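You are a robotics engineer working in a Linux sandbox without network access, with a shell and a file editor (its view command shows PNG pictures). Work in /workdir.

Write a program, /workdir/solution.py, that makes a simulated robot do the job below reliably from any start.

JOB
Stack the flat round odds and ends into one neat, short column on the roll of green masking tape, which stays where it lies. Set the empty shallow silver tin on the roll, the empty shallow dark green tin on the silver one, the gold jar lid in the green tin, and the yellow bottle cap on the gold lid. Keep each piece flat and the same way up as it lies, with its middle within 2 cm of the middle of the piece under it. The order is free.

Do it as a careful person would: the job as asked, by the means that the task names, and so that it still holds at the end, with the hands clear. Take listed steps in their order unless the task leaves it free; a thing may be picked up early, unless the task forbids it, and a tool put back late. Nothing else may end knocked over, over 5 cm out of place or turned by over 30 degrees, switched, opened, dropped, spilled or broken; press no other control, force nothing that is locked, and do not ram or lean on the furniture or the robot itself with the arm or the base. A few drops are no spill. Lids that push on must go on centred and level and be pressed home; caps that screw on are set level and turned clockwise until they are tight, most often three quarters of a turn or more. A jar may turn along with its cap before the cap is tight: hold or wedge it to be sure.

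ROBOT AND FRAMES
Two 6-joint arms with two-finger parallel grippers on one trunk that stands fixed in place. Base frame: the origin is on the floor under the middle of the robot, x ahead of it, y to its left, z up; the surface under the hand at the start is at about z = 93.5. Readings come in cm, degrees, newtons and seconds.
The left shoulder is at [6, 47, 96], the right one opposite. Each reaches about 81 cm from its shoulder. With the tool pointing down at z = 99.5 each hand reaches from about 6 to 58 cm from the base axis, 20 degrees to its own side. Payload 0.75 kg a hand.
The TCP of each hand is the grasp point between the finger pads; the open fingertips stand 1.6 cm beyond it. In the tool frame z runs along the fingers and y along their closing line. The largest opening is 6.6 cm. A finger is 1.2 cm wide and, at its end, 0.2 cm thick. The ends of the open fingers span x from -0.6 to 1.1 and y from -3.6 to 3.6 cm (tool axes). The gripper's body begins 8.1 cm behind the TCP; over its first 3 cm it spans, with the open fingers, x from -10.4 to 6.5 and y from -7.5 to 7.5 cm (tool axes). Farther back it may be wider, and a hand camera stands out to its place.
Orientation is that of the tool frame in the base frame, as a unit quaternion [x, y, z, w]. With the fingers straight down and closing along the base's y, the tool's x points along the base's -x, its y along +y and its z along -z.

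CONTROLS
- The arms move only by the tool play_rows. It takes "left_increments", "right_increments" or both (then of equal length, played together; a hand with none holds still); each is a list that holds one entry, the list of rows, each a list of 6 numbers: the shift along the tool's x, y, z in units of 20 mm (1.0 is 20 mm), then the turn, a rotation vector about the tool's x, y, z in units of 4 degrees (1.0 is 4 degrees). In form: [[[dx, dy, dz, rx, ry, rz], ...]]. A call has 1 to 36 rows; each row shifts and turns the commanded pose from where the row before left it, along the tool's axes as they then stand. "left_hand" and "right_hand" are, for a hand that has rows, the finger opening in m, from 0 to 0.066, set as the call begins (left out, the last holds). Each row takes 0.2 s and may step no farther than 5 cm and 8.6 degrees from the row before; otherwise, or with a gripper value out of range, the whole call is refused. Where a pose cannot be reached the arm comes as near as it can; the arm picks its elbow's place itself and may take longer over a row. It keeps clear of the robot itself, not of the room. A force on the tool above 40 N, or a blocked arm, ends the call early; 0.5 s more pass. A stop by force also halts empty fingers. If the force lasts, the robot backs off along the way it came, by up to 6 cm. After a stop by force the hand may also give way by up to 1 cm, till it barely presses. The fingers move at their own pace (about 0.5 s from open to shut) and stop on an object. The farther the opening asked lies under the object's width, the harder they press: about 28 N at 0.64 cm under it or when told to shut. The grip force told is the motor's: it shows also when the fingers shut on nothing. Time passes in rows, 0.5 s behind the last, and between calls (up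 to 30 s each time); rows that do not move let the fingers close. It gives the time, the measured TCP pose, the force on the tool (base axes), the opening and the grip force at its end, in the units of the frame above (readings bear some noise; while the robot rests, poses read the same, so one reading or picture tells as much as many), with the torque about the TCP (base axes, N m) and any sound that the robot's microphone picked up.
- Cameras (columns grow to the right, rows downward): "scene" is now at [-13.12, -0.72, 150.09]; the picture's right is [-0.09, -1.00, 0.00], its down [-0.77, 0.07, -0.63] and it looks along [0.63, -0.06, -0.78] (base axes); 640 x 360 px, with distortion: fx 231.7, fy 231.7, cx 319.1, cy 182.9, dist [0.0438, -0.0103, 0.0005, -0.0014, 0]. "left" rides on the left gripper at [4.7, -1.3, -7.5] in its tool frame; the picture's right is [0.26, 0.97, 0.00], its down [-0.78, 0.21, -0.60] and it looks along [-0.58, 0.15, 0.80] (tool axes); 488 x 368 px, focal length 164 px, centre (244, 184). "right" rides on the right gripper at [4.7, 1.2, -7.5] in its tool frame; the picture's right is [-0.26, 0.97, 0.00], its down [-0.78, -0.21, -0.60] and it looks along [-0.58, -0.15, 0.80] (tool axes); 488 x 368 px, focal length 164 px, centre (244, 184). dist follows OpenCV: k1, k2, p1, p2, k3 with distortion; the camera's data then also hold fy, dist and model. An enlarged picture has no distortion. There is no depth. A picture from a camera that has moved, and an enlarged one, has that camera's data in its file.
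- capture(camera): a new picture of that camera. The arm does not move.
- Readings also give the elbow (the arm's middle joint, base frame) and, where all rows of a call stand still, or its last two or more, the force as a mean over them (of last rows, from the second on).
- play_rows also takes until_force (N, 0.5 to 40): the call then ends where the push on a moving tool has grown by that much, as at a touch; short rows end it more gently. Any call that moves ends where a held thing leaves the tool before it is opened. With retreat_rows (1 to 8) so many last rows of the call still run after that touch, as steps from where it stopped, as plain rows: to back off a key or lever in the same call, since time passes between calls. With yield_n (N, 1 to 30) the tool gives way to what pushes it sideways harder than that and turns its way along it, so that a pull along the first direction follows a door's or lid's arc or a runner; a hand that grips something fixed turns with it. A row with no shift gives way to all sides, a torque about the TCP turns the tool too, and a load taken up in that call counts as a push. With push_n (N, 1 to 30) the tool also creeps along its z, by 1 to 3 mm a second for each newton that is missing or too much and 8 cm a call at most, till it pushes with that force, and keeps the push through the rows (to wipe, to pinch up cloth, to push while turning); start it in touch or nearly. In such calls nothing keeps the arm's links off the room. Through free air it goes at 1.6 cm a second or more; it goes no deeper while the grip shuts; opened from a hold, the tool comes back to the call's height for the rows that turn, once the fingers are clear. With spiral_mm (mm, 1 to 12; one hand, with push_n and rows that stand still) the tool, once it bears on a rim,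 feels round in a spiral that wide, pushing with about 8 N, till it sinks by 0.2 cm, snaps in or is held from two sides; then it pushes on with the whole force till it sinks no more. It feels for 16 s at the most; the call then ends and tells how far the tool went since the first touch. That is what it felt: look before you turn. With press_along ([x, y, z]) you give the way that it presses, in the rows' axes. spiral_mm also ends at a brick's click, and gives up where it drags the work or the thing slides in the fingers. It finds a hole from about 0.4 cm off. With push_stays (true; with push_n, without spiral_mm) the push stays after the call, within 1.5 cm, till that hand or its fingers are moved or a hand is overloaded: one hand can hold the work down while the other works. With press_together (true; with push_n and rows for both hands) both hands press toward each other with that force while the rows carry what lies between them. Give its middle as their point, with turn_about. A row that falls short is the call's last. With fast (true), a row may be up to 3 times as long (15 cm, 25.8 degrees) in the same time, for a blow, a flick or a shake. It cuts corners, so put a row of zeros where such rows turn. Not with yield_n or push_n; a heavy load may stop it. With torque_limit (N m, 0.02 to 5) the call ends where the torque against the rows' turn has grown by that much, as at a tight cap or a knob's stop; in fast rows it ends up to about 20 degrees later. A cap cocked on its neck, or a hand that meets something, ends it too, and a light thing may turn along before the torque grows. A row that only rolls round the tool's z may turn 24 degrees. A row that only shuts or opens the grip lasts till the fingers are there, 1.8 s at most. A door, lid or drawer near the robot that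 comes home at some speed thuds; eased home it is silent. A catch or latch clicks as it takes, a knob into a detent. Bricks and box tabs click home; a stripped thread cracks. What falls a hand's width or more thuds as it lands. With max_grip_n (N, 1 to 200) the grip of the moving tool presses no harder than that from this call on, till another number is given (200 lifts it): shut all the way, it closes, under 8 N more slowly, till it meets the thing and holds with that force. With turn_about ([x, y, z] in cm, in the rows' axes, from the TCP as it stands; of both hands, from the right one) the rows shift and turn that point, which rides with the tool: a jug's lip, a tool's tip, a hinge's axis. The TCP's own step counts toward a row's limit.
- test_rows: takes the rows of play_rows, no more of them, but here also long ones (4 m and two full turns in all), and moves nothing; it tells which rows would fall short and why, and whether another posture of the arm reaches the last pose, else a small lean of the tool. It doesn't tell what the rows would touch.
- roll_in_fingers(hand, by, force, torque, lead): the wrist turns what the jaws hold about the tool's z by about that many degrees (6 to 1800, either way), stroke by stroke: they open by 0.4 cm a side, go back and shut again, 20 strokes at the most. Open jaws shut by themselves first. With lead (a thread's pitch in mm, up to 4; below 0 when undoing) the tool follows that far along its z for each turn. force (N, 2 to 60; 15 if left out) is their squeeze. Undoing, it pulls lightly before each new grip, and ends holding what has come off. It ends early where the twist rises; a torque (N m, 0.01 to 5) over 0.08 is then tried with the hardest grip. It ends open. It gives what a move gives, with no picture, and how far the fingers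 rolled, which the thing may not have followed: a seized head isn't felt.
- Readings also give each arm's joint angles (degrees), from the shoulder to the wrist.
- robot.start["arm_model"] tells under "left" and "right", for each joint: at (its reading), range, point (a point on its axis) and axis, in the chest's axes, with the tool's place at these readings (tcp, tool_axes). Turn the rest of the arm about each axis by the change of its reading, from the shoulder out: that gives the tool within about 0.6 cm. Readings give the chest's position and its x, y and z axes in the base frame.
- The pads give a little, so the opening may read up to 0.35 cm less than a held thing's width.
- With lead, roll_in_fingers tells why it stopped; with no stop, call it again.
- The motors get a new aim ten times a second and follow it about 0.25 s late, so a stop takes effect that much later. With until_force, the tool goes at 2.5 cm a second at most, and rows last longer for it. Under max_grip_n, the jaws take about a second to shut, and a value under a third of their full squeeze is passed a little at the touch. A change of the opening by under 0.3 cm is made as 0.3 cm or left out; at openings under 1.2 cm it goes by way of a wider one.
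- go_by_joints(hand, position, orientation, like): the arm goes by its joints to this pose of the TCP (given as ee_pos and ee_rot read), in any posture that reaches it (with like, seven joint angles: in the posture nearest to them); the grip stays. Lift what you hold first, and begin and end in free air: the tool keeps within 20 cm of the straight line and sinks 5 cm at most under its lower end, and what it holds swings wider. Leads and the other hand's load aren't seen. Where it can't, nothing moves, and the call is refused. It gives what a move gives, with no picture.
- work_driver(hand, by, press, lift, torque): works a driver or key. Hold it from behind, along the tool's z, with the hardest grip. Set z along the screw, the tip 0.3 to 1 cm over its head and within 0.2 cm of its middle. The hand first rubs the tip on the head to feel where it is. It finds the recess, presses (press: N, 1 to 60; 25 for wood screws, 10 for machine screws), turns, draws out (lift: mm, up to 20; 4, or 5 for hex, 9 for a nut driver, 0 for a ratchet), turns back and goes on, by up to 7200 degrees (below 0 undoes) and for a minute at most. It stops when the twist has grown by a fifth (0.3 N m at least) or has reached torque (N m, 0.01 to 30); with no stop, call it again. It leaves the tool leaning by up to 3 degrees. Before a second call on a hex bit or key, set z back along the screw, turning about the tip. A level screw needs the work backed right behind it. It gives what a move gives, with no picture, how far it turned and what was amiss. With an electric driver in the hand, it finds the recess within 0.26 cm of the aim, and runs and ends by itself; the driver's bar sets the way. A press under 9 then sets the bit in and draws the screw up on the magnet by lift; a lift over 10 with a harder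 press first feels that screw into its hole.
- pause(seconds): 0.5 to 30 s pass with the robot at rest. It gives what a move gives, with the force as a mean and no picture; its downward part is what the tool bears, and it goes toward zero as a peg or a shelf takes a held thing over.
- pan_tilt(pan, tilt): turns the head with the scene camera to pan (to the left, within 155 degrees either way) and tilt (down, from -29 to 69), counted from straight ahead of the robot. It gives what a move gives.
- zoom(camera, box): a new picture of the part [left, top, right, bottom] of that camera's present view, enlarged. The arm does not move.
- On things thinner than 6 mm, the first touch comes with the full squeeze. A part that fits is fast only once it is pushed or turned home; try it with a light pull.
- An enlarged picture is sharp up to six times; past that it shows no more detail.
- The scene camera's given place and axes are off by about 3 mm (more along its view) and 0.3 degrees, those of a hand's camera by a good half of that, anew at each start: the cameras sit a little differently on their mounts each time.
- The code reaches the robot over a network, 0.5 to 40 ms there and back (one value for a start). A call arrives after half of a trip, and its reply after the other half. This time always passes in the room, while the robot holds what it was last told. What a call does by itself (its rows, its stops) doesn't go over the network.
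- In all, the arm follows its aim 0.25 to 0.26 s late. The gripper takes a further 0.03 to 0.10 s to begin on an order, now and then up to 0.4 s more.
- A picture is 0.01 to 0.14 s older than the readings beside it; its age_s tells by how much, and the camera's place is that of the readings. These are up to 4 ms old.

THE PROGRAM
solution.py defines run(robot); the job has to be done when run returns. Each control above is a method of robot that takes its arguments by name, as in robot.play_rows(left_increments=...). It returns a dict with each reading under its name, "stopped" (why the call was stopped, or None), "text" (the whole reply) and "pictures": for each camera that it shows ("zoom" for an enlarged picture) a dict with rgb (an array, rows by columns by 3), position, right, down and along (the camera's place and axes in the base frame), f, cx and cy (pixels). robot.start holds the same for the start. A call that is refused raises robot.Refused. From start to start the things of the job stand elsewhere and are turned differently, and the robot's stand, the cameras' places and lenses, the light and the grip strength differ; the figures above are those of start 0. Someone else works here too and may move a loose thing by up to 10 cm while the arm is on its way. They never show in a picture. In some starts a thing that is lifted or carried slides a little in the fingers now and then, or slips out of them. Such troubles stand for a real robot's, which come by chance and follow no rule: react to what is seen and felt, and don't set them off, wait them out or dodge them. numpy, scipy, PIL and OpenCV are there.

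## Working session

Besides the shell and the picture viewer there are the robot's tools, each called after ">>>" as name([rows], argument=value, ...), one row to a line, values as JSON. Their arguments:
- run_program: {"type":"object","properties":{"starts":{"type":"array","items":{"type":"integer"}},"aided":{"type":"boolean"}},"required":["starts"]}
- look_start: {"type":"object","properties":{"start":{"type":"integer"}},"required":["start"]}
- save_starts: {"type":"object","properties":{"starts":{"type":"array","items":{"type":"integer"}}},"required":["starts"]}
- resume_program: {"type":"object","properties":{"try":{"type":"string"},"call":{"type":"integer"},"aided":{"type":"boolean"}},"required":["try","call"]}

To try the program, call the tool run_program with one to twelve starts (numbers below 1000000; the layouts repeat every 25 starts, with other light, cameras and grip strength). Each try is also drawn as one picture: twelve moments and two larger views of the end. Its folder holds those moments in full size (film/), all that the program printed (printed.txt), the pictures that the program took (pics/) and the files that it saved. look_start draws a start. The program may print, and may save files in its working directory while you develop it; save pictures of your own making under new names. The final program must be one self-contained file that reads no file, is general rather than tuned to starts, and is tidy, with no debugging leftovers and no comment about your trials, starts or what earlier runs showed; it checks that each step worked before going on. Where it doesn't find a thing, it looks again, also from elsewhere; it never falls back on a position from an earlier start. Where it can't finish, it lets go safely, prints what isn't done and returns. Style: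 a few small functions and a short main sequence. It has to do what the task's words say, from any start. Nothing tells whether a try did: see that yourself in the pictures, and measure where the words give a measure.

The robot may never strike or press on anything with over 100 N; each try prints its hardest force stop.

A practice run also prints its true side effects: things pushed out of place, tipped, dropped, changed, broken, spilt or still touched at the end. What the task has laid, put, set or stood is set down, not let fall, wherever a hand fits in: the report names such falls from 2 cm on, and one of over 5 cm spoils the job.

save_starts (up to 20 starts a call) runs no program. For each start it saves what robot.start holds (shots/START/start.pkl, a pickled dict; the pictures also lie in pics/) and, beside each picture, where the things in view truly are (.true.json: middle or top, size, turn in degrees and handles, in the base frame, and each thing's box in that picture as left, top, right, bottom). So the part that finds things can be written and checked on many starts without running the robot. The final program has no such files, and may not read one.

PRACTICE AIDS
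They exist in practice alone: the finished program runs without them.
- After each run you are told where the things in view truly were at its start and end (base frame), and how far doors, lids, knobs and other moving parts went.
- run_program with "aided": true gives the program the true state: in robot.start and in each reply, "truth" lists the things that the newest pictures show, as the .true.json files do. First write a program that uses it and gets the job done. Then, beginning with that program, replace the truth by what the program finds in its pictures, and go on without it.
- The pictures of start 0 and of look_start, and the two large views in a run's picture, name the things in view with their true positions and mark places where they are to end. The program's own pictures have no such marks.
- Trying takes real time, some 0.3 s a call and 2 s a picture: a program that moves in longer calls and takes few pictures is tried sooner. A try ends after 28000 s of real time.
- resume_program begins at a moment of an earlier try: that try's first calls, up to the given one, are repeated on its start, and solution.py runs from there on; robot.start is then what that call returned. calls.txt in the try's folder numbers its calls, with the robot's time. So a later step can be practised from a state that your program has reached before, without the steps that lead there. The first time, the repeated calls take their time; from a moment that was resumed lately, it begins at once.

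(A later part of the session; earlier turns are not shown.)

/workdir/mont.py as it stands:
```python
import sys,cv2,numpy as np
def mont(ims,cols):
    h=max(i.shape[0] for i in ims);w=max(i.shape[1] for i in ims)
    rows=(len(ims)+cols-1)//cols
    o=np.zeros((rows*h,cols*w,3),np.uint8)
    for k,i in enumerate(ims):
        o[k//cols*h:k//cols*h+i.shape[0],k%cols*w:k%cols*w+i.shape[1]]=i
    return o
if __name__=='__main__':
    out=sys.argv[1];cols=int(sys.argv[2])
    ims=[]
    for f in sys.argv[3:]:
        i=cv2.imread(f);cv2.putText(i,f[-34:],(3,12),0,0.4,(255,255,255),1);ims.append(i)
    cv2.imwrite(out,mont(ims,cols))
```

View /workdir/view/a.png

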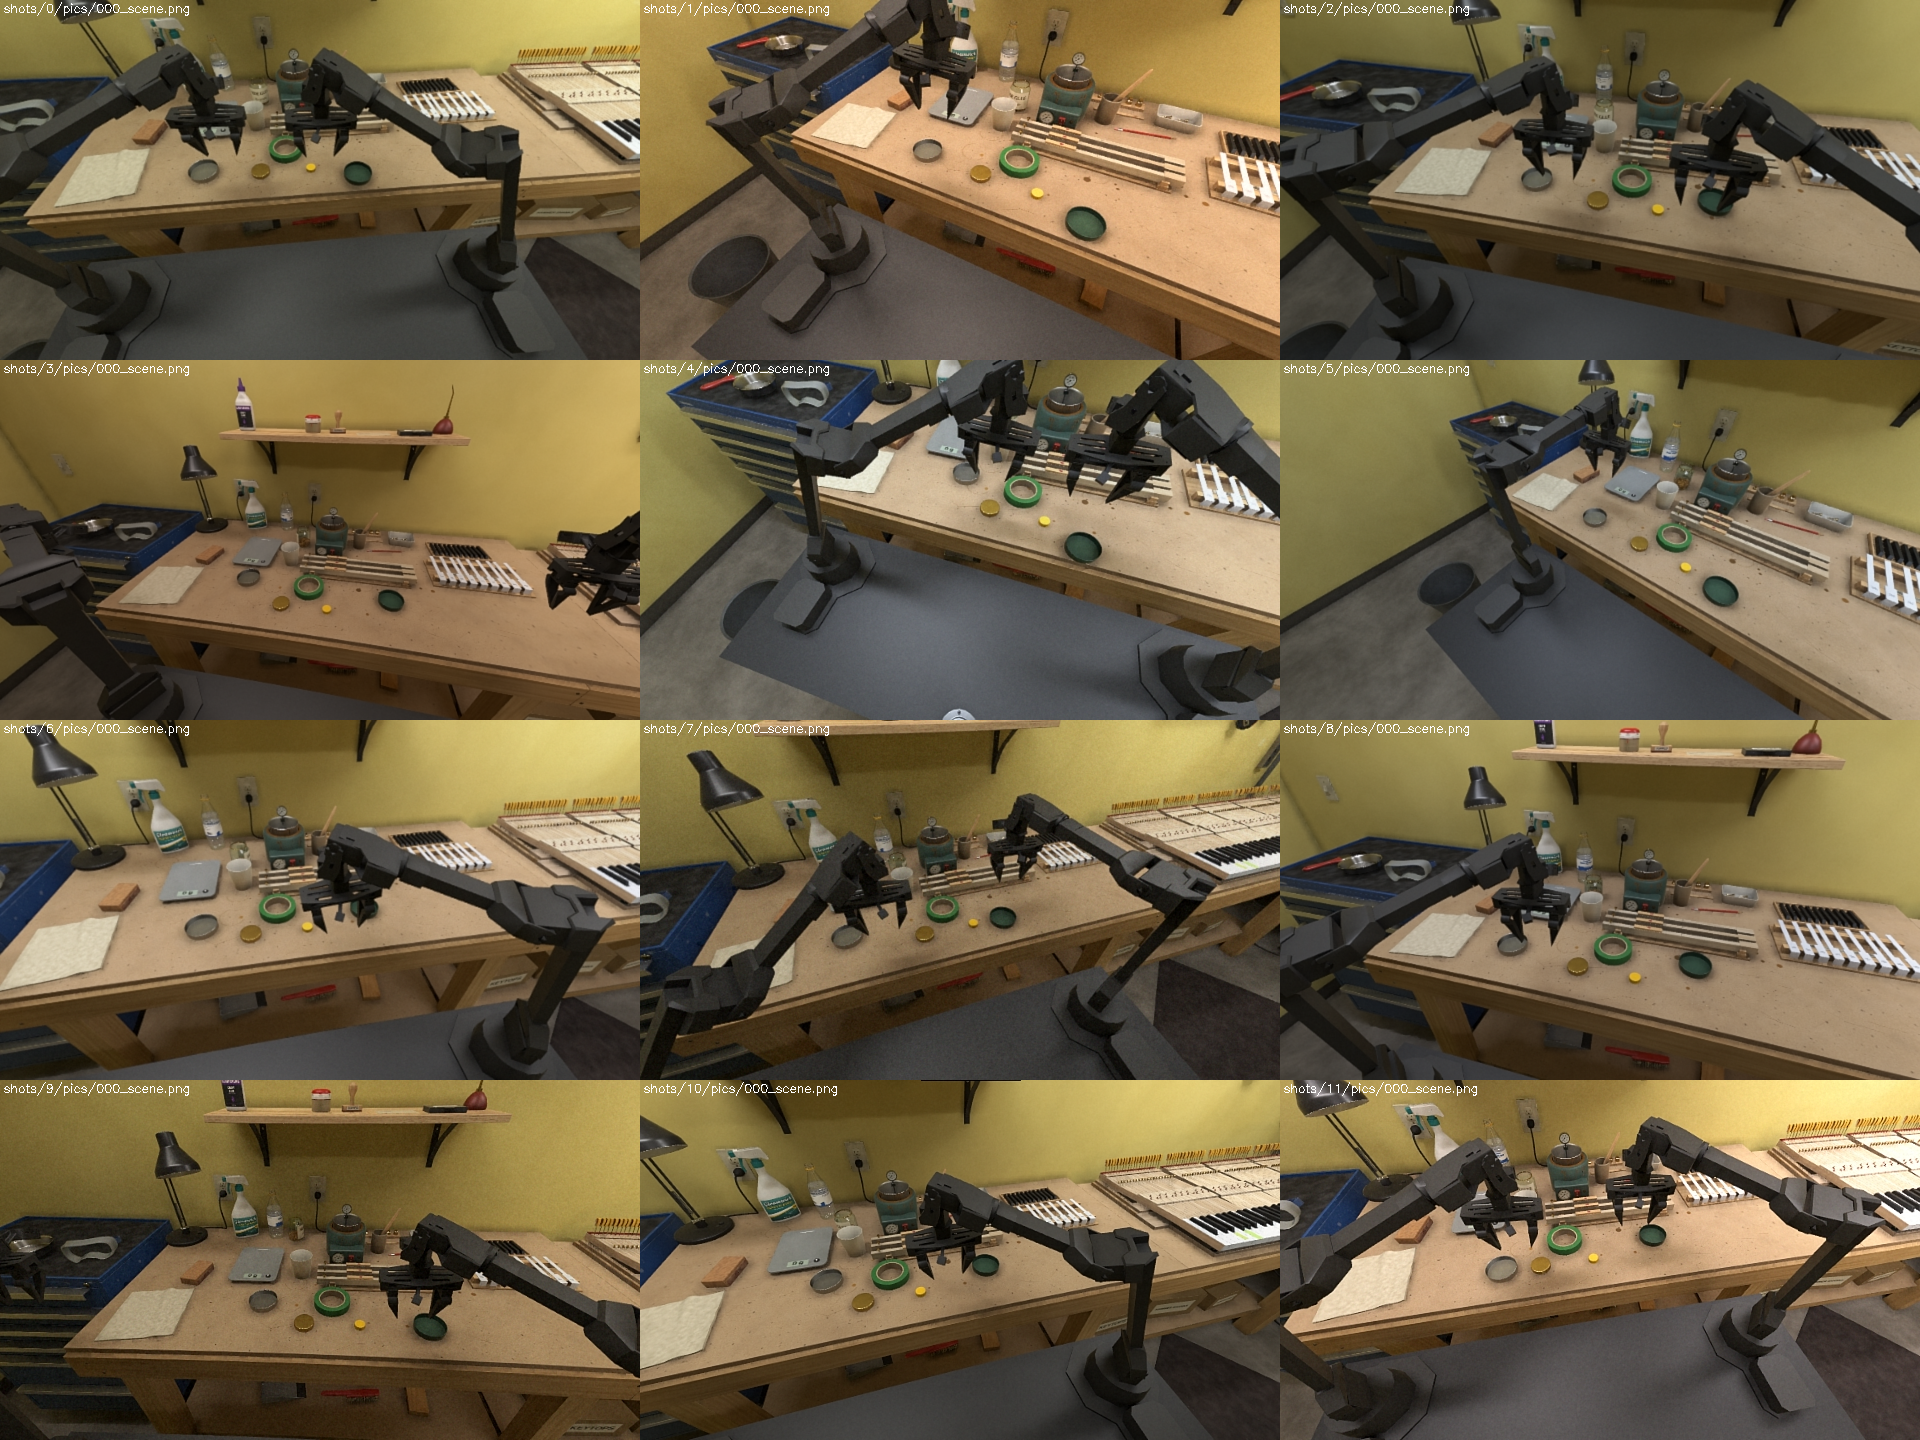

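```bash
cd /workdir; cat > solution.py <<'E'
import numpy as np, pickle
from scipy.spatial.transform import Rotation as Rot
def proj(p,X):
    d=np.asarray(X)-p['position']
    z=d@p['along']
    return p['cx']+p['f']*(d@p['right'])/z, p['cy']+p['f']*(d@p['down'])/z
def ori(yaw,pitch):
    return Rot.from_euler('z',yaw,degrees=True)*Rot.from_euler('y',180-pitch,degrees=True)
def run(robot):
    st=robot.start
    for t in st['truth'] if isinstance(st['truth'],list) else [st['truth']]: print(t)
    r=robot.pan_tilt(pan=0,tilt=45); print(r['text'], list(r.keys()), list(r.get('pictures',{})))
    r=robot.capture(camera='scene'); p=r['pictures']['scene']
    for X,w in [((31,18,115),45),((28,-6,115),45)]:
        u,v=proj(p,X); z=robot.zoom(camera='scene',box=[int(u-w*1.4),int(v-w),int(u+w*1.4),int(v+w)])
        print({k:(v if k!='rgb' else v.shape) for k,v in z['pictures']['zoom'].items()})
    r=robot.go_by_joints(hand='left',position=[30,47,118],orientation=list(ori(0,0).as_quat())); print(r['text'])
    r=robot.go_by_joints(hand='right',position=[30,-47,118],orientation=list(ori(0,0).as_quat())); print(r['text'])
    for X in [(39.4,30.5,94.5),(47,5,94.7),(34,-17.5,94.5),(38,13,94.2),(38,-3,94)]:
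        u,v=proj(p,X); w=22
        z=robot.zoom(camera='scene',box=[int(u-w*1.4),int(v-w),int(u+w*1.4),int(v+w)])
        print({k:(v if k!='rgb' else v.shape) for k,v in z['pictures']['zoom'].items()})
    r=robot.play_rows(left_increments=[[[0,0,0,0,0,0]]*3]); print(r['text'], list(r.get('pictures',{})))
    for i in range(3):
        r=robot.play_rows(left_increments=[[[0,0,0,0,0,0]]*3]); print(r['left_ee_pos'],r['left_ee_rot'],r['time_s'])
    for i in range(6):
        r=robot.play_rows(left_increments=[[[0,0,0.1,0,0,0]]]); print(r['left_ee_pos'],r['left_ee_rot'],r['time_s'],r['left_wrist_force'])
    for i in range(6):
        r=robot.play_rows(left_increments=[[[0,0,-0.1,0,0,0]]]); print(r['left_ee_pos'],r['left_ee_rot'],r['time_s'],r['left_wrist_force'])
    r=robot.go_by_joints(hand='left',position=[35,10,108],orientation=list(ori(-50,35).as_quat())); print(r['text'])
    robot.capture(camera='left')
    u,v=proj(p,(32,14,112)); w=45
    z=robot.zoom(camera='scene',box=[int(u-w*1.4),int(v-w),int(u+w*1.4),int(v+w)])
    r=robot.go_by_joints(hand='left',position=[30,10,112],orientation=list(ori(-90,35).as_quat())); print(r['text'])
    u,v=proj(p,(30,14,116)); w=45
    z=robot.zoom(camera='scene',box=[int(u-w*1.4),int(v-w),int(u+w*1.4),int(v+w)])
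    print(robot.test_rows(left_increments=[[[0,0,10,0,0,0]]]))
E
```

```text
(no output)
```

>>> run_program(starts=[0], aided=true)

```text
start 0: the program ran to its end; ended at 21 s after 33 calls; force stops 0; side effects: none; picture: runs/003_start0/film.png
truly, at the start (base frame, cm): tin of key leads middle [39.4, 30.5, 94.5], turned 86.0 degrees; masking tape middle [47.0, 5.0, 94.7], turned -90.0 degrees; green tin middle [34.0, -17.5, 94.5], turned -65.0 degrees; lid middle [38.0, 13.0, 94.2], turned -90.0 degrees; lid middle [38.0, -3.0, 94.1], turned -90.0 degrees; loose bare key middle [55.5, -12.3, 97.3], turned -90.0 degrees; kitchen scale tare button middle [58.4, 27.5, 95.4], slid to -0.0 (shut 0.0, open 0.2); mixing cup middle [62.0, 16.0, 97.8], turned -90.0 degrees; loose bare key middle [58.8, -12.3, 97.3], turned -90.0 degrees; key cradle middle [58.8, -13.5, 95.1], turned -90.0 degrees; loose bare key middle [62.1, -12.3, 97.3], turned -90.0 degrees; glue pot switch middle [66.4, -1.7, 98.2], turned to -14.0 degrees (shut -14.0, open 14.0); kitchen scale middle [67.0, 33.0, 94.4], turned -90.0 degrees
truly, at the end (base frame, cm): tin of key leads middle [39.4, 30.5, 94.5], turned 86.0 degrees; masking tape middle [47.0, 5.0, 94.7], turned -90.0 degrees; green tin middle [34.0, -17.5, 94.5], turned -65.0 degrees; lid middle [38.0, 13.0, 94.2], turned -90.0 degrees; lid middle [38.0, -3.0, 94.1], turned -90.0 degrees; mixing cup middle [62.0, 16.0, 97.8], turned -90.0 degrees; kitchen scale tare button middle [58.4, 27.5, 95.4], slid to -0.0 (shut 0.0, open 0.2); loose bare key middle [55.5, -12.3, 97.3], turned -90.0 degrees; jacket thermometer needle middle [66.3, 3.0, 98.3], turned to 0.0 degrees (shut 0.0, open 270.0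); white keytop middle [65.0, -48.5, 95.6], turned -90.0 degrees; white keytop middle [65.0, -45.0, 95.6], turned -90.0 degrees; white keytop middle [65.0, -52.0, 95.6], turned -90.0 degrees; loose bare key middle [58.8, -12.3, 97.3], turned -90.0 degrees; white keytop middle [65.0, -55.5, 95.6], turned -90.0 degrees; glue pot switch middle [66.4, -1.7, 98.2], turned to -14.0 degrees (shut -14.0, open 14.0); key cradle middle [58.8, -13.5, 95.1], turned -90.0 degrees
truly, parts that move: kitchen scale tare button slides from 0 (shut) to 2 (open) mm: -0 at the start, -0 to -0 on the way, -0 at the end; glue pot switch turns from -14 (shut) to 14 (open) degrees: -14 at the start, -14 to -14 on the way, -14 at the end; jacket thermometer needle turns from 0 (shut) to 270 (open) degrees: 0 at the start, 0 to 0 on the way, 0 at the end
: [[1.0, 0.0, 0.0], [0.0, 1.0, 0.0], [0.0, 0.0, 1.0]]
head pan, tilt: [0.1, 45.0]
{'stopped': None, 'text': 'every row is in reach', 'every row is in reach': '', 'truth': [{'name': 'tin of key leads', 'centre': [39.4, 30.5, 94.5], 'size': [8.8, 8.8, 2.0], 'yaw': 86.0, 'tilt': 0, 'foot_top_z': [93.5, 95.5]}, {'name': 'masking tape', 'centre': [47.0, 5.0, 94.7], 'size': [11.2, 11.2, 2.5], 'yaw': -90.0, 'tilt': 0, 'foot_top_z': [93.5, 96.0]}, {'name': 'green tin', 'centre': [34.0, -17.5, 94.5], 'size': [8.8, 8.8, 2.0], 'yaw': -65.0, 'tilt': 0, 'foot_top_z': [93.5, 95.5]}, {'name': 'lid', 'centre': [38.0, 13.0, 94.2], 'size': [5.8, 5.7, 1.5], 'yaw': -90.0, 'tilt': 0, 'foot_top_z': [93.5, 95.0]}, {'name': 'lid', 'centre': [38.0, -3.0, 94.1], 'size': [3.2, 3.2, 1.3], 'yaw': -90.0, 'tilt': 0, 'foot_top_z': [93.5, 94.8]}, {'name': 'mixing cup', 'centre': [62.0, 16.0, 97.8], 'size': [7.8, 7.6, 8.5], 'yaw': -90.0, 'tilt': 0, 'foot_top_z': [93.5, 102.0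]}, {'name': 'kitchen scale tare button', 'centre': [58.4, 27.5, 95.4], 'handles': [[58.4, 27.5, 95.6]], 'moves': 'slides', 'axis': [0.0, 0.0, -1.0], 'now': -0.0, 'shut_open': [0.0, 0.2]}, {'name': 'loose bare key', 'centre': [55.5, -12.3, 97.3], 'size': [45.0, 2.3, 3.7], 'yaw': -90.0, 'tilt': 0, 'foot_top_z': [95.5, 99.2]}, {'name': 'jacket thermometer needle', 'centre': [66.3, 3.0, 98.3], 'moves': 'turns', 'axis': [1.0, 0.0, 0.0], 'pivot': [66.4, 3.0, 98.3], 'now': 0.0, 'shut_open': [0.0, 270.0]}, {'name': 'white keytop', 'centre': [65.0, -48.5, 95.6], 'size': [2.3, 15.7, 2.2], 'yaw': -90.0, 'tilt': 0, 'foot_top_z': [94.5, 96.7]}, {'name': 'white keytop', 'centre': [65.0, -45.0, 95.6], 'size': [2.3, 15.7, 2.2], 'yaw': -90.0, 'tilt': 0, 'foot_top_z': [94.5, 96.7]}, {'name': 'white keytop', 'centre': [65.0, -52.0, 95.6], 'size': [2.3, 15.7, 2.2], 'yaw': -90.0, 'tilt': 0, 'foot_top_z': [94.5, 96.7]}, {'name': 'loose bare key', 'centre': [58.8, -12.3, 97.3], 'size': [45.0, 2.3, 3.7], 'yaw': -90.0, 'tilt': 0, 'foot_top_z': [95.5, 99.2]}, {'name': 'white keytop', 'centre': [65.0, -55.5, 95.6], 'size': [2.3, 15.7, 2.2], 'yaw': -90.0, 'tilt': 0, 'foot_top_z': [94.5, 96.7]}, {'name': 'glue pot switch', 'centre': [66.4, -1.7, 98.2], 'handles': [[66.0, -1.7, 98.1]], 'moves': 'turns', 'axis': [0.0, 1.0, 0.0], 'pivot': [66.7, -1.7, 98.3], 'now': -14.0, 'shut_open': [-14.0, 14.0]}, {'name': 'key cradle', 'centre': [58.8, -13.5, 95.1], 'size': [40.0, 10.6, 3.2], 'yaw': -90.0, 'tilt': 0, 'foot_top_z': [93.5, 96.7]}], 'pictures': {}}
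```

```bash
cd /workdir; ls -R runs/003_start0; cut -c1-400 runs/003_start0/printed.txt; cat runs/003_start0/calls.txt | cut -c1-200
```

```text
runs/003_start0:
calls.txt
film
film.png
pics
printed.txt
solution.py

runs/003_start0/film:
00_0s.png
01_0s.png
02_1s.png
03_1s.png
04_7s.png
05_7s.png
06_12s.png
07_12s.png
08_17s.png
09_17s.png
10_21s.png
11_21s.png

runs/003_start0/pics:
000_left.json
000_left.png
000_right.json
000_right.png
000_scene.json
000_scene.png
002_scene.json
002_scene.png
003_zoom.json
003_zoom.png
004_zoom.json
004_zoom.png
007_zoom.json
007_zoom.png
008_zoom.json
008_zoom.png
009_zoom.json
009_zoom.png
010_zoom.json
010_zoom.png
011_zoom.json
011_zoom.png
032_left.json
032_left.png
033_zoom.json
033_zoom.png
035_zoom.json
035_zoom.png
{'name': 'tin of key leads', 'centre': [39.4, 30.5, 94.5], 'size': [8.8, 8.8, 2.0], 'yaw': 86.0, 'tilt': 0, 'foot_top_z': [93.5, 95.5]}
{'name': 'masking tape', 'centre': [47.0, 5.0, 94.7], 'size': [11.2, 11.2, 2.5], 'yaw': -90.0, 'tilt': 0, 'foot_top_z': [93.5, 96.0]}
{'name': 'green tin', 'centre': [34.0, -17.5, 94.5], 'size': [8.8, 8.8, 2.0], 'yaw': -65.0, 'tilt': 0, 'foot_top_z': [93.5, 95.5]}
{'name': 'lid', 'centre': [38.0, 13.0, 94.2], 'size': [5.8, 5.7, 1.5], 'yaw': -90.0, 'tilt': 0, 'foot_top_z': [93.5, 95.0]}
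{'name': 'lid', 'centre': [38.0, -3.0, 94.1], 'size': [3.2, 3.2, 1.3], 'yaw': -90.0, 'tilt': 0, 'foot_top_z': [93.5, 94.8]}
{'name': 'loose bare key', 'centre': [55.5, -12.3, 97.3], 'size': [45.0, 2.3, 3.7], 'yaw': -90.0, 'tilt': 0, 'foot_top_z': [95.5, 99.2]}
{'name': 'kitchen scale tare button', 'centre': [58.4, 27.5, 95.4], 'handles': [[58.4, 27.5, 95.6]], 'moves': 'slides', 'axis': [0.0, 0.0, -1.0], 'now': -0.0, 'shut_open': [0.0, 0.2]}
{'name': 'mixing cup', 'centre': [62.0, 16.0, 97.8], 'size': [7.8, 7.6, 8.5], 'yaw': -90.0, 'tilt': 0, 'foot_top_z': [93.5, 102.0]}
{'name': 'loose bare key', 'centre': [58.8, -12.3, 97.3], 'size': [45.0, 2.3, 3.7], 'yaw': -90.0, 'tilt': 0, 'foot_top_z': [95.5, 99.2]}
{'name': 'key cradle', 'centre': [58.8, -13.5, 95.1], 'size': [40.0, 10.6, 3.2], 'yaw': -90.0, 'tilt': 0, 'foot_top_z': [93.5, 96.7]}
{'name': 'loose bare key', 'centre': [62.1, -12.3, 97.3], 'size': [45.0, 2.3, 3.7], 'yaw': -90.0, 'tilt': 0, 'foot_top_z': [95.5, 99.2]}
{'name': 'glue pot switch', 'centre': [66.4, -1.7, 98.2], 'handles': [[66.0, -1.7, 98.1]], 'moves': 'turns', 'axis': [0.0, 1.0, 0.0], 'pivot': [66.7, -1.7, 98.3], 'now': -14.0, 'shut_open': [-14.0, 14.0]}
{'name': 'kitchen scale', 'centre': [67.0, 33.0, 94.4], 'size': [17.0, 22.0, 1.8], 'yaw': -90.0, 'tilt': 0, 'foot_top_z': [93.5, 95.3]}
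time_s: 1.1
left_ee_pos: [30.22, 18.41, 111.24]
left_ee_rot: [0.001, 1.0, 0.003, -0.004]
left_wrist_force: [-3.3, 2.6, -4.5]
left_moment: [-0.08, -0.18, 0.04]
left_grip_width: 6.59
left_grip_force: 0.1
left_joint angles: [49.7, 4.4, 0.0, 74.5, 0.1, 101.6, 49.5]
left_elbow: [11.29, 40.7, 125.49]
right_ee_pos: [28.46, -5.83, 111.05]
right_ee_rot: [0.0, 1.0, -0.006, -0.003]
right_wrist_force: [-7.0, -14.4, -12.0]
right_moment: [0.42, -0.22, 0.03]
right_grip_width: 6.59
right_grip_force: 0.1
right_joint angles: [61.4, 28.2, 0.0, 39.4, 0.1, 113.2, 61.3]
right_elbow: [15.3, -29.9, 119.59]
chest position: [-0.0, 0.01, 96.0]
chest axes: [[1.0, 0.0, 0.0], [0.0, 1.0, 0.0], [0.0, 0.0, 1.0]]
head pan, tilt: [0.1, 45.0] ['stopped', 'text', 'time_s', 'left_ee_pos', 'left_ee_rot', 'left_wrist_force', 'left_moment', 'left_grip_width', 'left_grip_force', 'left_joint angles', 'left_elbow', 'right_ee_pos', 'right_ee_rot', 'right_wrist_force', 'right_moment', 'right_grip_width', 'right_grip_force', 'right_joint angles', 'right_elbow', 'chest position', 'chest axes', 'head pan, tilt', 'truth',
{'position': array([-12.56,   0.  , 150.91]), 'right': array([ 9.e-04, -1.e+00,  0.e+00]), 'down': array([-7.067e-01, -6.000e-04, -7.075e-01]), 'along': array([ 7.075e-01,  6.000e-04, -7.067e-01]), 'f': 924.6, 'cx': 611.2, 'cy': 270.1, 'age_s': 0.025, 'rgb': (358, 640, 3)}
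{'position': array([-12.56,   0.  , 150.91]), 'right': array([ 9.e-04, -1.e+00,  0.e+00]), 'down': array([-7.067e-01, -6.000e-04, -7.075e-01]), 'along': array([ 7.075e-01,  6.000e-04, -7.067e-01]), 'f': 924.6, 'cx': 221.3, 'cy': 238.4, 'age_s': 0.045, 'rgb': (358, 640, 3)}
time_s: 2.9
left_ee_pos: [30.61, 46.85, 117.38]
left_ee_rot: [0.001, 1.0, -0.001, -0.01]
left_wrist_force: [12.0, -1.1, 8.3]
left_moment: [-0.07, -0.32, 0.01]
left_grip_width: 6.59
left_grip_force: 0.0
left_joint angles: [0.3, -16.7, 0.0, 85.4, 0.1, 112.5, 0.2]
left_elbow: [3.09, 46.99, 126.42]
right_ee_pos: [28.46, -5.82, 111.07]
right_ee_rot: [0.0, 1.0, -0.006, -0.003]
right_wrist_force: [-7.0, -12.7, -10.7]
right_moment: [0.4, -0.18, 0.03]
right_grip_width: 6.59
right_grip_force: 0.0
right_joint angles: [61.4, 28.3, 0.0, 39.3, 0.1, 113.2, 61.4]
right_elbow: [15.3, -29.9, 119.59]
chest position: [-0.0, 0.01, 96.0]
chest axes: [[1.0, 0.0, 0.0], [0.0, 1.0, 0.0], [0.0, 0.0, 1.0]]
head pan, tilt: [0.1, 45.0]
time_s: 4.8
left_ee_pos: [30.56, 46.89, 117.37]
left_ee_rot: [0.001, 1.0, -0.001, -0.01]
left_wrist_force: [10.3, -0.5, 6.3]
left_moment: [-0.11, -0.29, -0.01]
left_grip_width: 6.59
left_grip_force: 0.1
left_joint angles: [0.2, -16.8, 0.0, 85.5, 0.1, 112.6, 0.1]
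left_elbow: [3.09, 46.99, 126.42]
right_ee_pos: [30.66, -46.83, 117.48]
right_ee_rot: [0.0, 1.0, 0.001, -0.01]
right_wrist_force: [11.8, 0.3, 8.1]
right_moment: [0.08, -0.42, -0.01]
right_grip_width: 6.59
right_grip_force: 0.0
right_joint angles: [0.3, -16.6, 0.0, 85.0, 0.1, 112.7, 0.3]
right_elbow: [3.09, -47.02, 126.5]
chest position: [-0.0, 0.01, 96.0]
chest axes: [[1.0, -0.0001, 0.0], [0.0001, 1.0, 0.0], [0.0, 0.0, 1.0]]
head pan, tilt: [0.1, 45.0]
{'position': array([-12.57,   0.  , 150.91]), 'right': array([ 9.e-04, -1.e+00,  0.e+00]), 'down': array([-7.067e-01, -6.000e-04, -7.075e-01]), 'along': array([ 7.075e-01,  6.000e-04, -7.067e-01]), 'f': 1898.4, 'cx': 1070.5, 'cy': 104.9, 'age_s': 0.022, 'rgb': (358, 640, 3)}
{'position': array([-12.57,   0.  , 150.91]), 'right': array([ 9.e-04, -1.e+00,  0.e+00]), 'down': array([-7.067e-01, -6.000e-04, -7.075e-01]), 'along': array([ 7.075e-01,  6.000e-04, -7.067e-01]), 'f': 1888.0, 'cx': 438.7, 'cy': 235.6, 'age_s': 0.042, 'rgb': (358, 640, 3)}
{'position': array([-12.57,   0.  , 150.91]), 'right': array([ 9.e-04, -1.e+00,  0.e+00]), 'down': array([-7.067e-01, -6.000e-04, -7.075e-01]), 'along': array([ 7.075e-01,  6.000e-04, -7.067e-01]), 'f': 1891.4, 'cx': -130.7, 'cy': -0.7, 'age_s': 0.039, 'rgb': (358, 640, 3)}
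{'position': array([-12.57,   0.  , 150.91]), 'right': array([ 9.e-04, -1.e+00,  0.e+00]), 'down': array([-7.067e-01, -6.000e-04, -7.075e-01]), 'along': array([ 7.075e-01,  6.000e-04, -7.067e-01]), 'f': 1891.4, 'cx': 645.6, 'cy': 72.5, 'age_s': 0.026, 'rgb': (358, 640, 3)}
{'position': array([-12.57,   0.  , 150.91]), 'right': array([ 9.e-04, -1.e+00,  0.e+00]), 'down': array([-7.067e-01, -6.000e-04, -7.075e-01]), 'along': array([ 7.075e-01,  6.000e-04, -7.067e-01]), 'f': 1888.0, 'cx': 247.4, 'cy': 72.4, 'age_s': 0.036, 'rgb': (358, 640, 3)}
time_s: 6.0
left_ee_pos: [30.53, 46.89, 117.35]
left_ee_rot: [0.001, 1.0, -0.001, -0.011]
left_wrist_force: [9.6, -1.1, 6.5]
left_mean force: [10.36, -0.93, 6.29]
left_moment: [-0.06, -0.26, 0.04]
left_grip_width: 6.59
left_grip_force: 0.1
left_joint angles: [0.2, -16.8, 0.0, 85.5, 0.1, 112.6, 0.1]
left_elbow: [3.0, 47.01, 126.41]
right_ee_pos: [30.57, -46.91, 117.44]
right_ee_rot: [0.0, 1.0, 0.001, -0.011]
right_wrist_force: [12.0, 1.1, 8.6]
right_mean force: [11.35, 1.22, 8.29]
right_moment: [0.12, -0.29, 0.01]
right_grip_width: 6.59
right_grip_force: 0.1
right_joint angles: [0.2, -16.7, 0.0, 85.3, 0.1, 112.7, 0.2]
right_elbow: [3.1, -47.01, 126.41]
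left joints allow a turn about the tool's z of: [170.0, -170.0]
chest position: [-0.0, 0.01, 96.0]
chest axes: [[1.0, 0.0, 0.0], [0.0, 1.0, 0.0], [0.0, 0.0, 1.0]]
head pan, tilt: [0.1, 45.0] []
[30.52, 46.89, 117.35] [0.001, 1.0, -0.001, -0.011] 7.1
[30.5, 46.9, 117.35] [0.001, 1.0, -0.001, -0.011] 8.2
[30.49, 46.9, 117.35] [0.001, 1.0, -0.001, -0.011] 9.4
[30.46, 46.92, 117.33] [0.001, 1.0, -0.001, -0.012] 10.1 [11.1, -0.5, 10.3]
[30.49, 46.94, 117.14] [0.001, 1.0, -0.001, -0.013] 10.8 [11.1, -0.7, 10.5]
[30.52, 46.97, 116.87] [0.001, 1.0, -0.001, -0.014] 11.5 [12.6, -0.6, 9.5]
[30.46, 46.99, 116.68] [0.001, 1.0, -0.001, -0.014] 12.3 [13.1, -0.5, 9.5]
[30.5, 46.99, 116.45] [0.001, 1.0, -0.001, -0.013] 13.0 [11.9, 0.6, 10.7]
[30.53, 47.01, 116.22] [0.001, 1.0, -0.001, -0.014] 13.7 [12.0, -1.0, 10.2]
[30.51, 47.03, 116.22] [0.001, 1.0, -0.001, -0.014] 14.4 [4.0, -1.0, -4.3]
[30.42, 47.01, 116.38] [0.001, 1.0, -0.001, -0.015] 15.2 [0.3, 0.3, -7.6]
[30.37, 47.02, 116.55] [0.001, 1.0, -0.001, -0.015] 15.9 [0.9, 0.3, -7.6]
[30.3, 47.02, 116.82] [0.001, 1.0, -0.001, -0.013] 16.6 [-0.5, 0.2, -8.5]
[30.26, 47.01, 117.07] [0.001, 1.0, -0.001, -0.012] 17.3 [-2.4, -0.2, -9.6]
[30.19, 47.01, 117.36] [0.001, 1.0, -0.001, -0.011] 18.0 [-3.5, 0.0, -8.7]
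time_s: 19.9
left_ee_pos: [35.05, 10.19, 107.9]
left_ee_rot: [0.403, 0.866, -0.125, 0.269]
left_wrist_force: [0.1, 0.4, 6.5]
left_moment: [0.24, 0.19, 0.0]
left_grip_width: 6.59
left_grip_force: 0.1
left_joint angles: [52.3, -0.6, 0.0, 93.8, -1.8, 52.4, 3.0]
left_elbow: [9.41, 42.49, 126.09]
right_ee_pos: [30.39, -46.93, 117.42]
right_ee_rot: [0.001, 1.0, 0.0, -0.012]
right_wrist_force: [5.8, 0.9, 2.5]
right_moment: [0.02, -0.12, 0.01]
right_grip_width: 6.59
right_grip_force: 0.1
right_joint angles: [0.1, -16.9, 0.0, 85.5, 0.0, 112.8, 0.2]
right_elbow: [3.02, -46.99, 126.4]
chest position: [-0.0, 0.01, 96.0]
chest axes: [[1.0, 0.0, 0.0], [0.0, 1.0, 0.0], [0.0, 0.0, 1.0]]
head pan, tilt: [0.1, 45.0]
time_s: 21.3
left_ee_pos: [30.12, 9.97, 110.61]
left_ee_rot: [0.673, 0.681, -0.21, 0.197]
left_wrist_force: [-4.7, 3.8, -6.8]
left_moment: [-0.09, -0.24, 0.18]
left_grip_width: 6.59
left_grip_force: 0.0
left_joint angles: [46.9, -0.5, 0.0, 88.1, 24.4, 69.0, -46.6]
left_elbow: [9.9, 42.79, 126.0]
right_ee_pos: [30.39, -46.93, 117.4]
right_ee_rot: [0.001, 1.0, 0.0, -0.012]
right_wrist_force: [5.5, 0.9, 2.9]
right_moment: [0.03, -0.14, 0.01]
right_grip_width: 6.59
right_grip_force: 0.1
right_joint angles: [0.1, -16.9, 0.0, 85.5, 0.0, 112.8, 0.2]
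right_elbow: [3.02, -46.99, 126.4]
chest position: [-0.0, 0.01, 96.0]
chest axes: [[1.0, 0.0, 0.0], [0.0, 1.0, 0.0], [0.0, 0.0, 1.0]]
head pan, tilt: [0.1, 45.0]
{'stopped': None, 'text': 'every row is in reach', 'every row is in reach': '', 'truth': [{'name': 'tin of key leads', 'centre': [39.4, 30.5, 94.5], 'size': [8.8, 8.8, 2.0], 'yaw': 86.0, 'tilt': 0, 'foot_top_z': [93.5, 95.5]}, {'name': 'masking tape', 'centre': [47.0, 5.0, 94.7], 'size': [11.2, 11.2, 2.5], 'yaw': -90.0, 'tilt': 0, 'foot_top_z': [93.5, 96.0]}, {'name': 'green tin', 'centre': [34.0,
1 1.1 s pan_tilt
2 1.1 s capture
3 1.1 s zoom
4 1.2 s zoom
5 2.9 s go_by_joints
6 4.8 s go_by_joints
7 4.8 s zoom
8 4.8 s zoom
9 4.8 s zoom
10 4.9 s zoom
11 4.9 s zoom
12 6.0 s play_rows
13 7.1 s play_rows
14 8.2 s play_rows
15 9.4 s play_rows
16 10.1 s play_rows
17 10.8 s play_rows
18 11.5 s play_rows
19 12.3 s play_rows
20 13.0 s play_rows
21 13.7 s play_rows
22 14.4 s play_rows
23 15.2 s play_rows
24 15.9 s play_rows
25 16.6 s play_rows
26 17.3 s play_rows
27 18.0 s play_rows
28 19.9 s go_by_joints
29 20.0 s capture
30 20.0 s zoom
31 21.3 s go_by_joints
32 21.4 s zoom
33 21.4 s test_rows
```

```bash
cd /workdir; python3 mont.py view/a.png 3 runs/003_start0/pics/*zoom.png
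```

```text
(no output)
```

View /workdir/view/a.png

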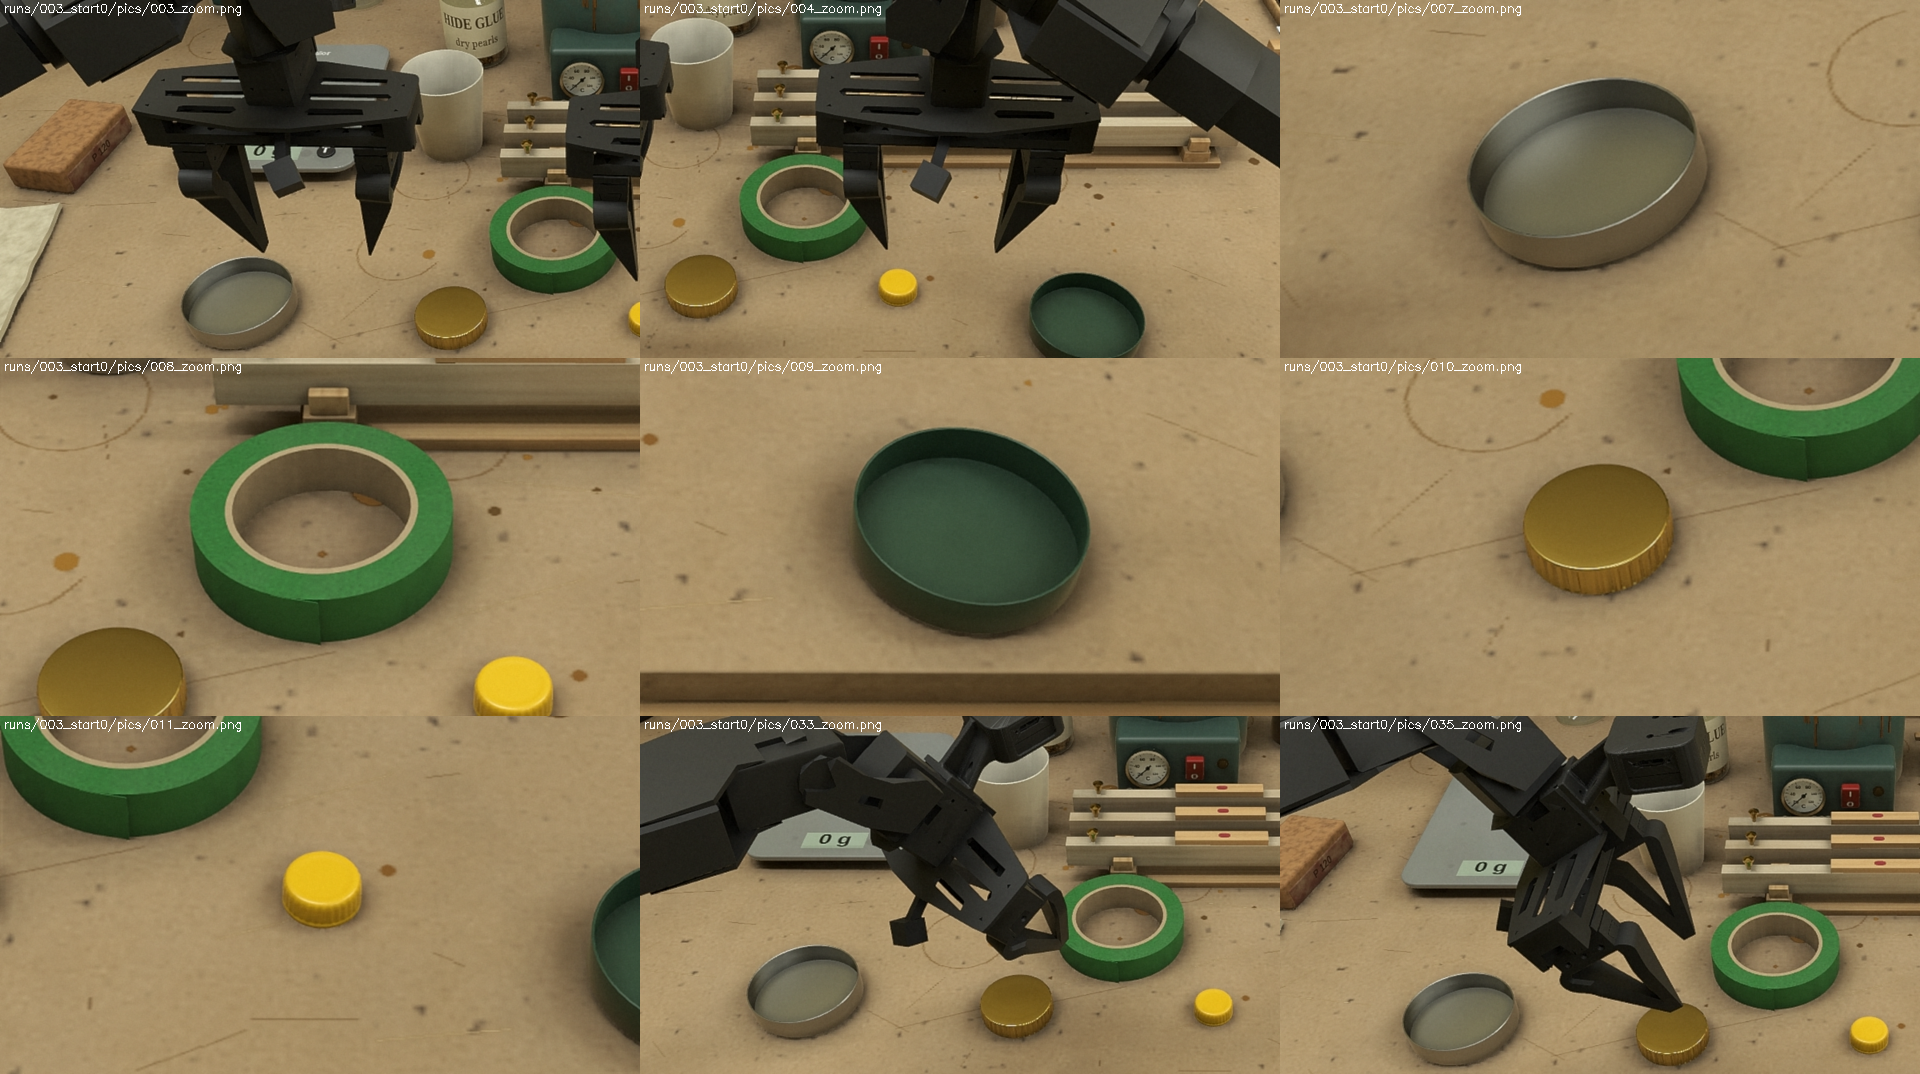

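View /workdir/runs/003_start0/pics/032_left.png

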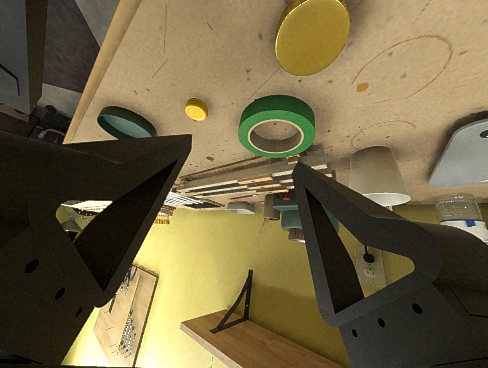

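View /workdir/runs/003_start0/film.png

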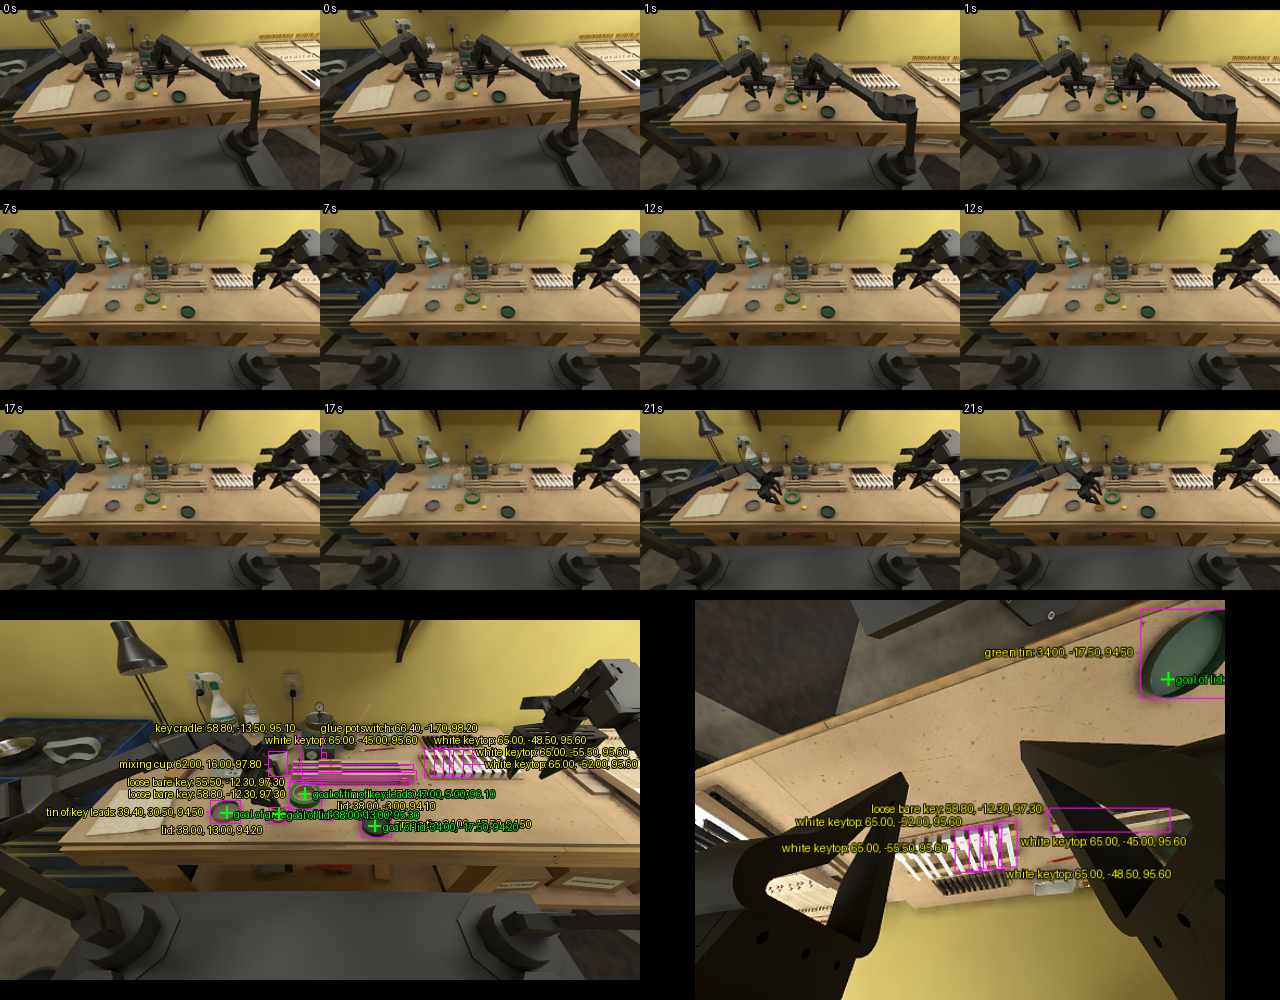

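```bash
cd /workdir; cat > solution.py <<'E'
import numpy as np, pickle
from scipy.spatial.transform import Rotation as Rot
SH={'left':np.array([6,47.,96]),'right':np.array([6,-47.,96])}
def ori(yaw,pitch):
    return Rot.from_euler('z',yaw,degrees=True)*Rot.from_euler('y',180-pitch,degrees=True)
class Arm:
    def __init__(s,robot,h): s.robot=robot; s.h=h; s.r=robot.start
    def pose(s): return np.array(s.r[s.h+'_ee_pos']),Rot.from_quat(s.r[s.h+'_ee_rot'])
    def step(s,p,R,speed=2.0,**kw):
        p0,R0=s.pose()
        rv=(R0.inv()*R).as_rotvec()
        n=int(min(36,max(1,np.ceil(np.linalg.norm(p-p0)/speed),np.ceil(np.degrees(np.linalg.norm(rv))/6))))
        rows=[]
        for i in range(n):
            Ri=R0*Rot.from_rotvec(rv*i/n)
            rows.append([*(Ri.inv().apply((p-p0)/n)/2),*(np.degrees(rv)/n/4)])
        s.r=s.robot.play_rows(**{s.h+'_increments':[rows]},**kw)
        p1,R1=s.pose()
        print('   step',np.round(p-p0,2),'err',np.round(p1-p,2),np.round(np.degrees((R1*R.inv()).as_rotvec()),1),s.r[s.h+'_wrist_force'],s.r['stopped'])
    def move(s,p,R,n=2,**kw):
        for i in range(n): s.step(np.array(p,float),R,**kw)
def run(robot):
    st=robot.start
    A={h:Arm(robot,h) for h in SH}
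    for h,a in A.items():
        a.r=robot.go_by_joints(hand=h,position=[30,SH[h][1],118],orientation=list(ori(0,0).as_quat()))
    robot.pan_tilt(pan=0,tilt=45)
    r=robot.capture(camera='scene')
    T={}
    for t in r['truth']:
        n={'tin of key leads':'silver','masking tape':'tape','green tin':'green'}.get(t['name'])
        if t['name']=='lid': n='lid' if t['size'][0]>4 else 'cap'
        if n: T[n]=np.array(t['centre'])
    log=[]
    p=r['pictures']['scene']
    f=p['f']
    z=robot.zoom(camera='scene',box=[int(320-f*.6),int(180-f*.33),int(320+f*.6),int(180+f*.33)])
    log.append(('scene',p)); log.append(('zoom',z['pictures']['zoom']))
    for h,names in [('left',['silver','lid','tape','cap']),('right',['green','cap'])]:
        a=A[h]
        for n in names:
            c=T[n]; d=c-SH[h]; yaw=np.degrees(np.arctan2(d[1],d[0])); dist=np.hypot(*d[:2])
            for pitch in ([0,35] if dist<53 else [35]):
                if dist>65: continue
                R=ori(yaw,pitch)
                side=R.apply([0,1,0])*(4.4 if n in('silver','green') else 0)*(-1 if h=='left' else 1)
                for hz in ([10,5.5] if pitch==0 else [8,5]):
                    tgt=np.array([c[0],c[1],93.5+hz+(1 if n=='tape' else 0)])+side
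                    print(h,n,pitch,hz)
                    a.move(tgt,R,n=3)
                    r=robot.capture(camera=h)
                    log.append((h,n,pitch,hz,r['pictures'][h],{k:v for k,v in r.items() if k not in('pictures','truth')}))
                p0,_=a.pose(); a.move(p0+[0,0,4],R,n=1)
        a.r=robot.go_by_joints(hand=h,position=[30,SH[h][1],118],orientation=list(ori(0,0).as_quat()))
    pickle.dump((T,log),open('log.pkl','wb'))
E
```

```text
(no output)
```

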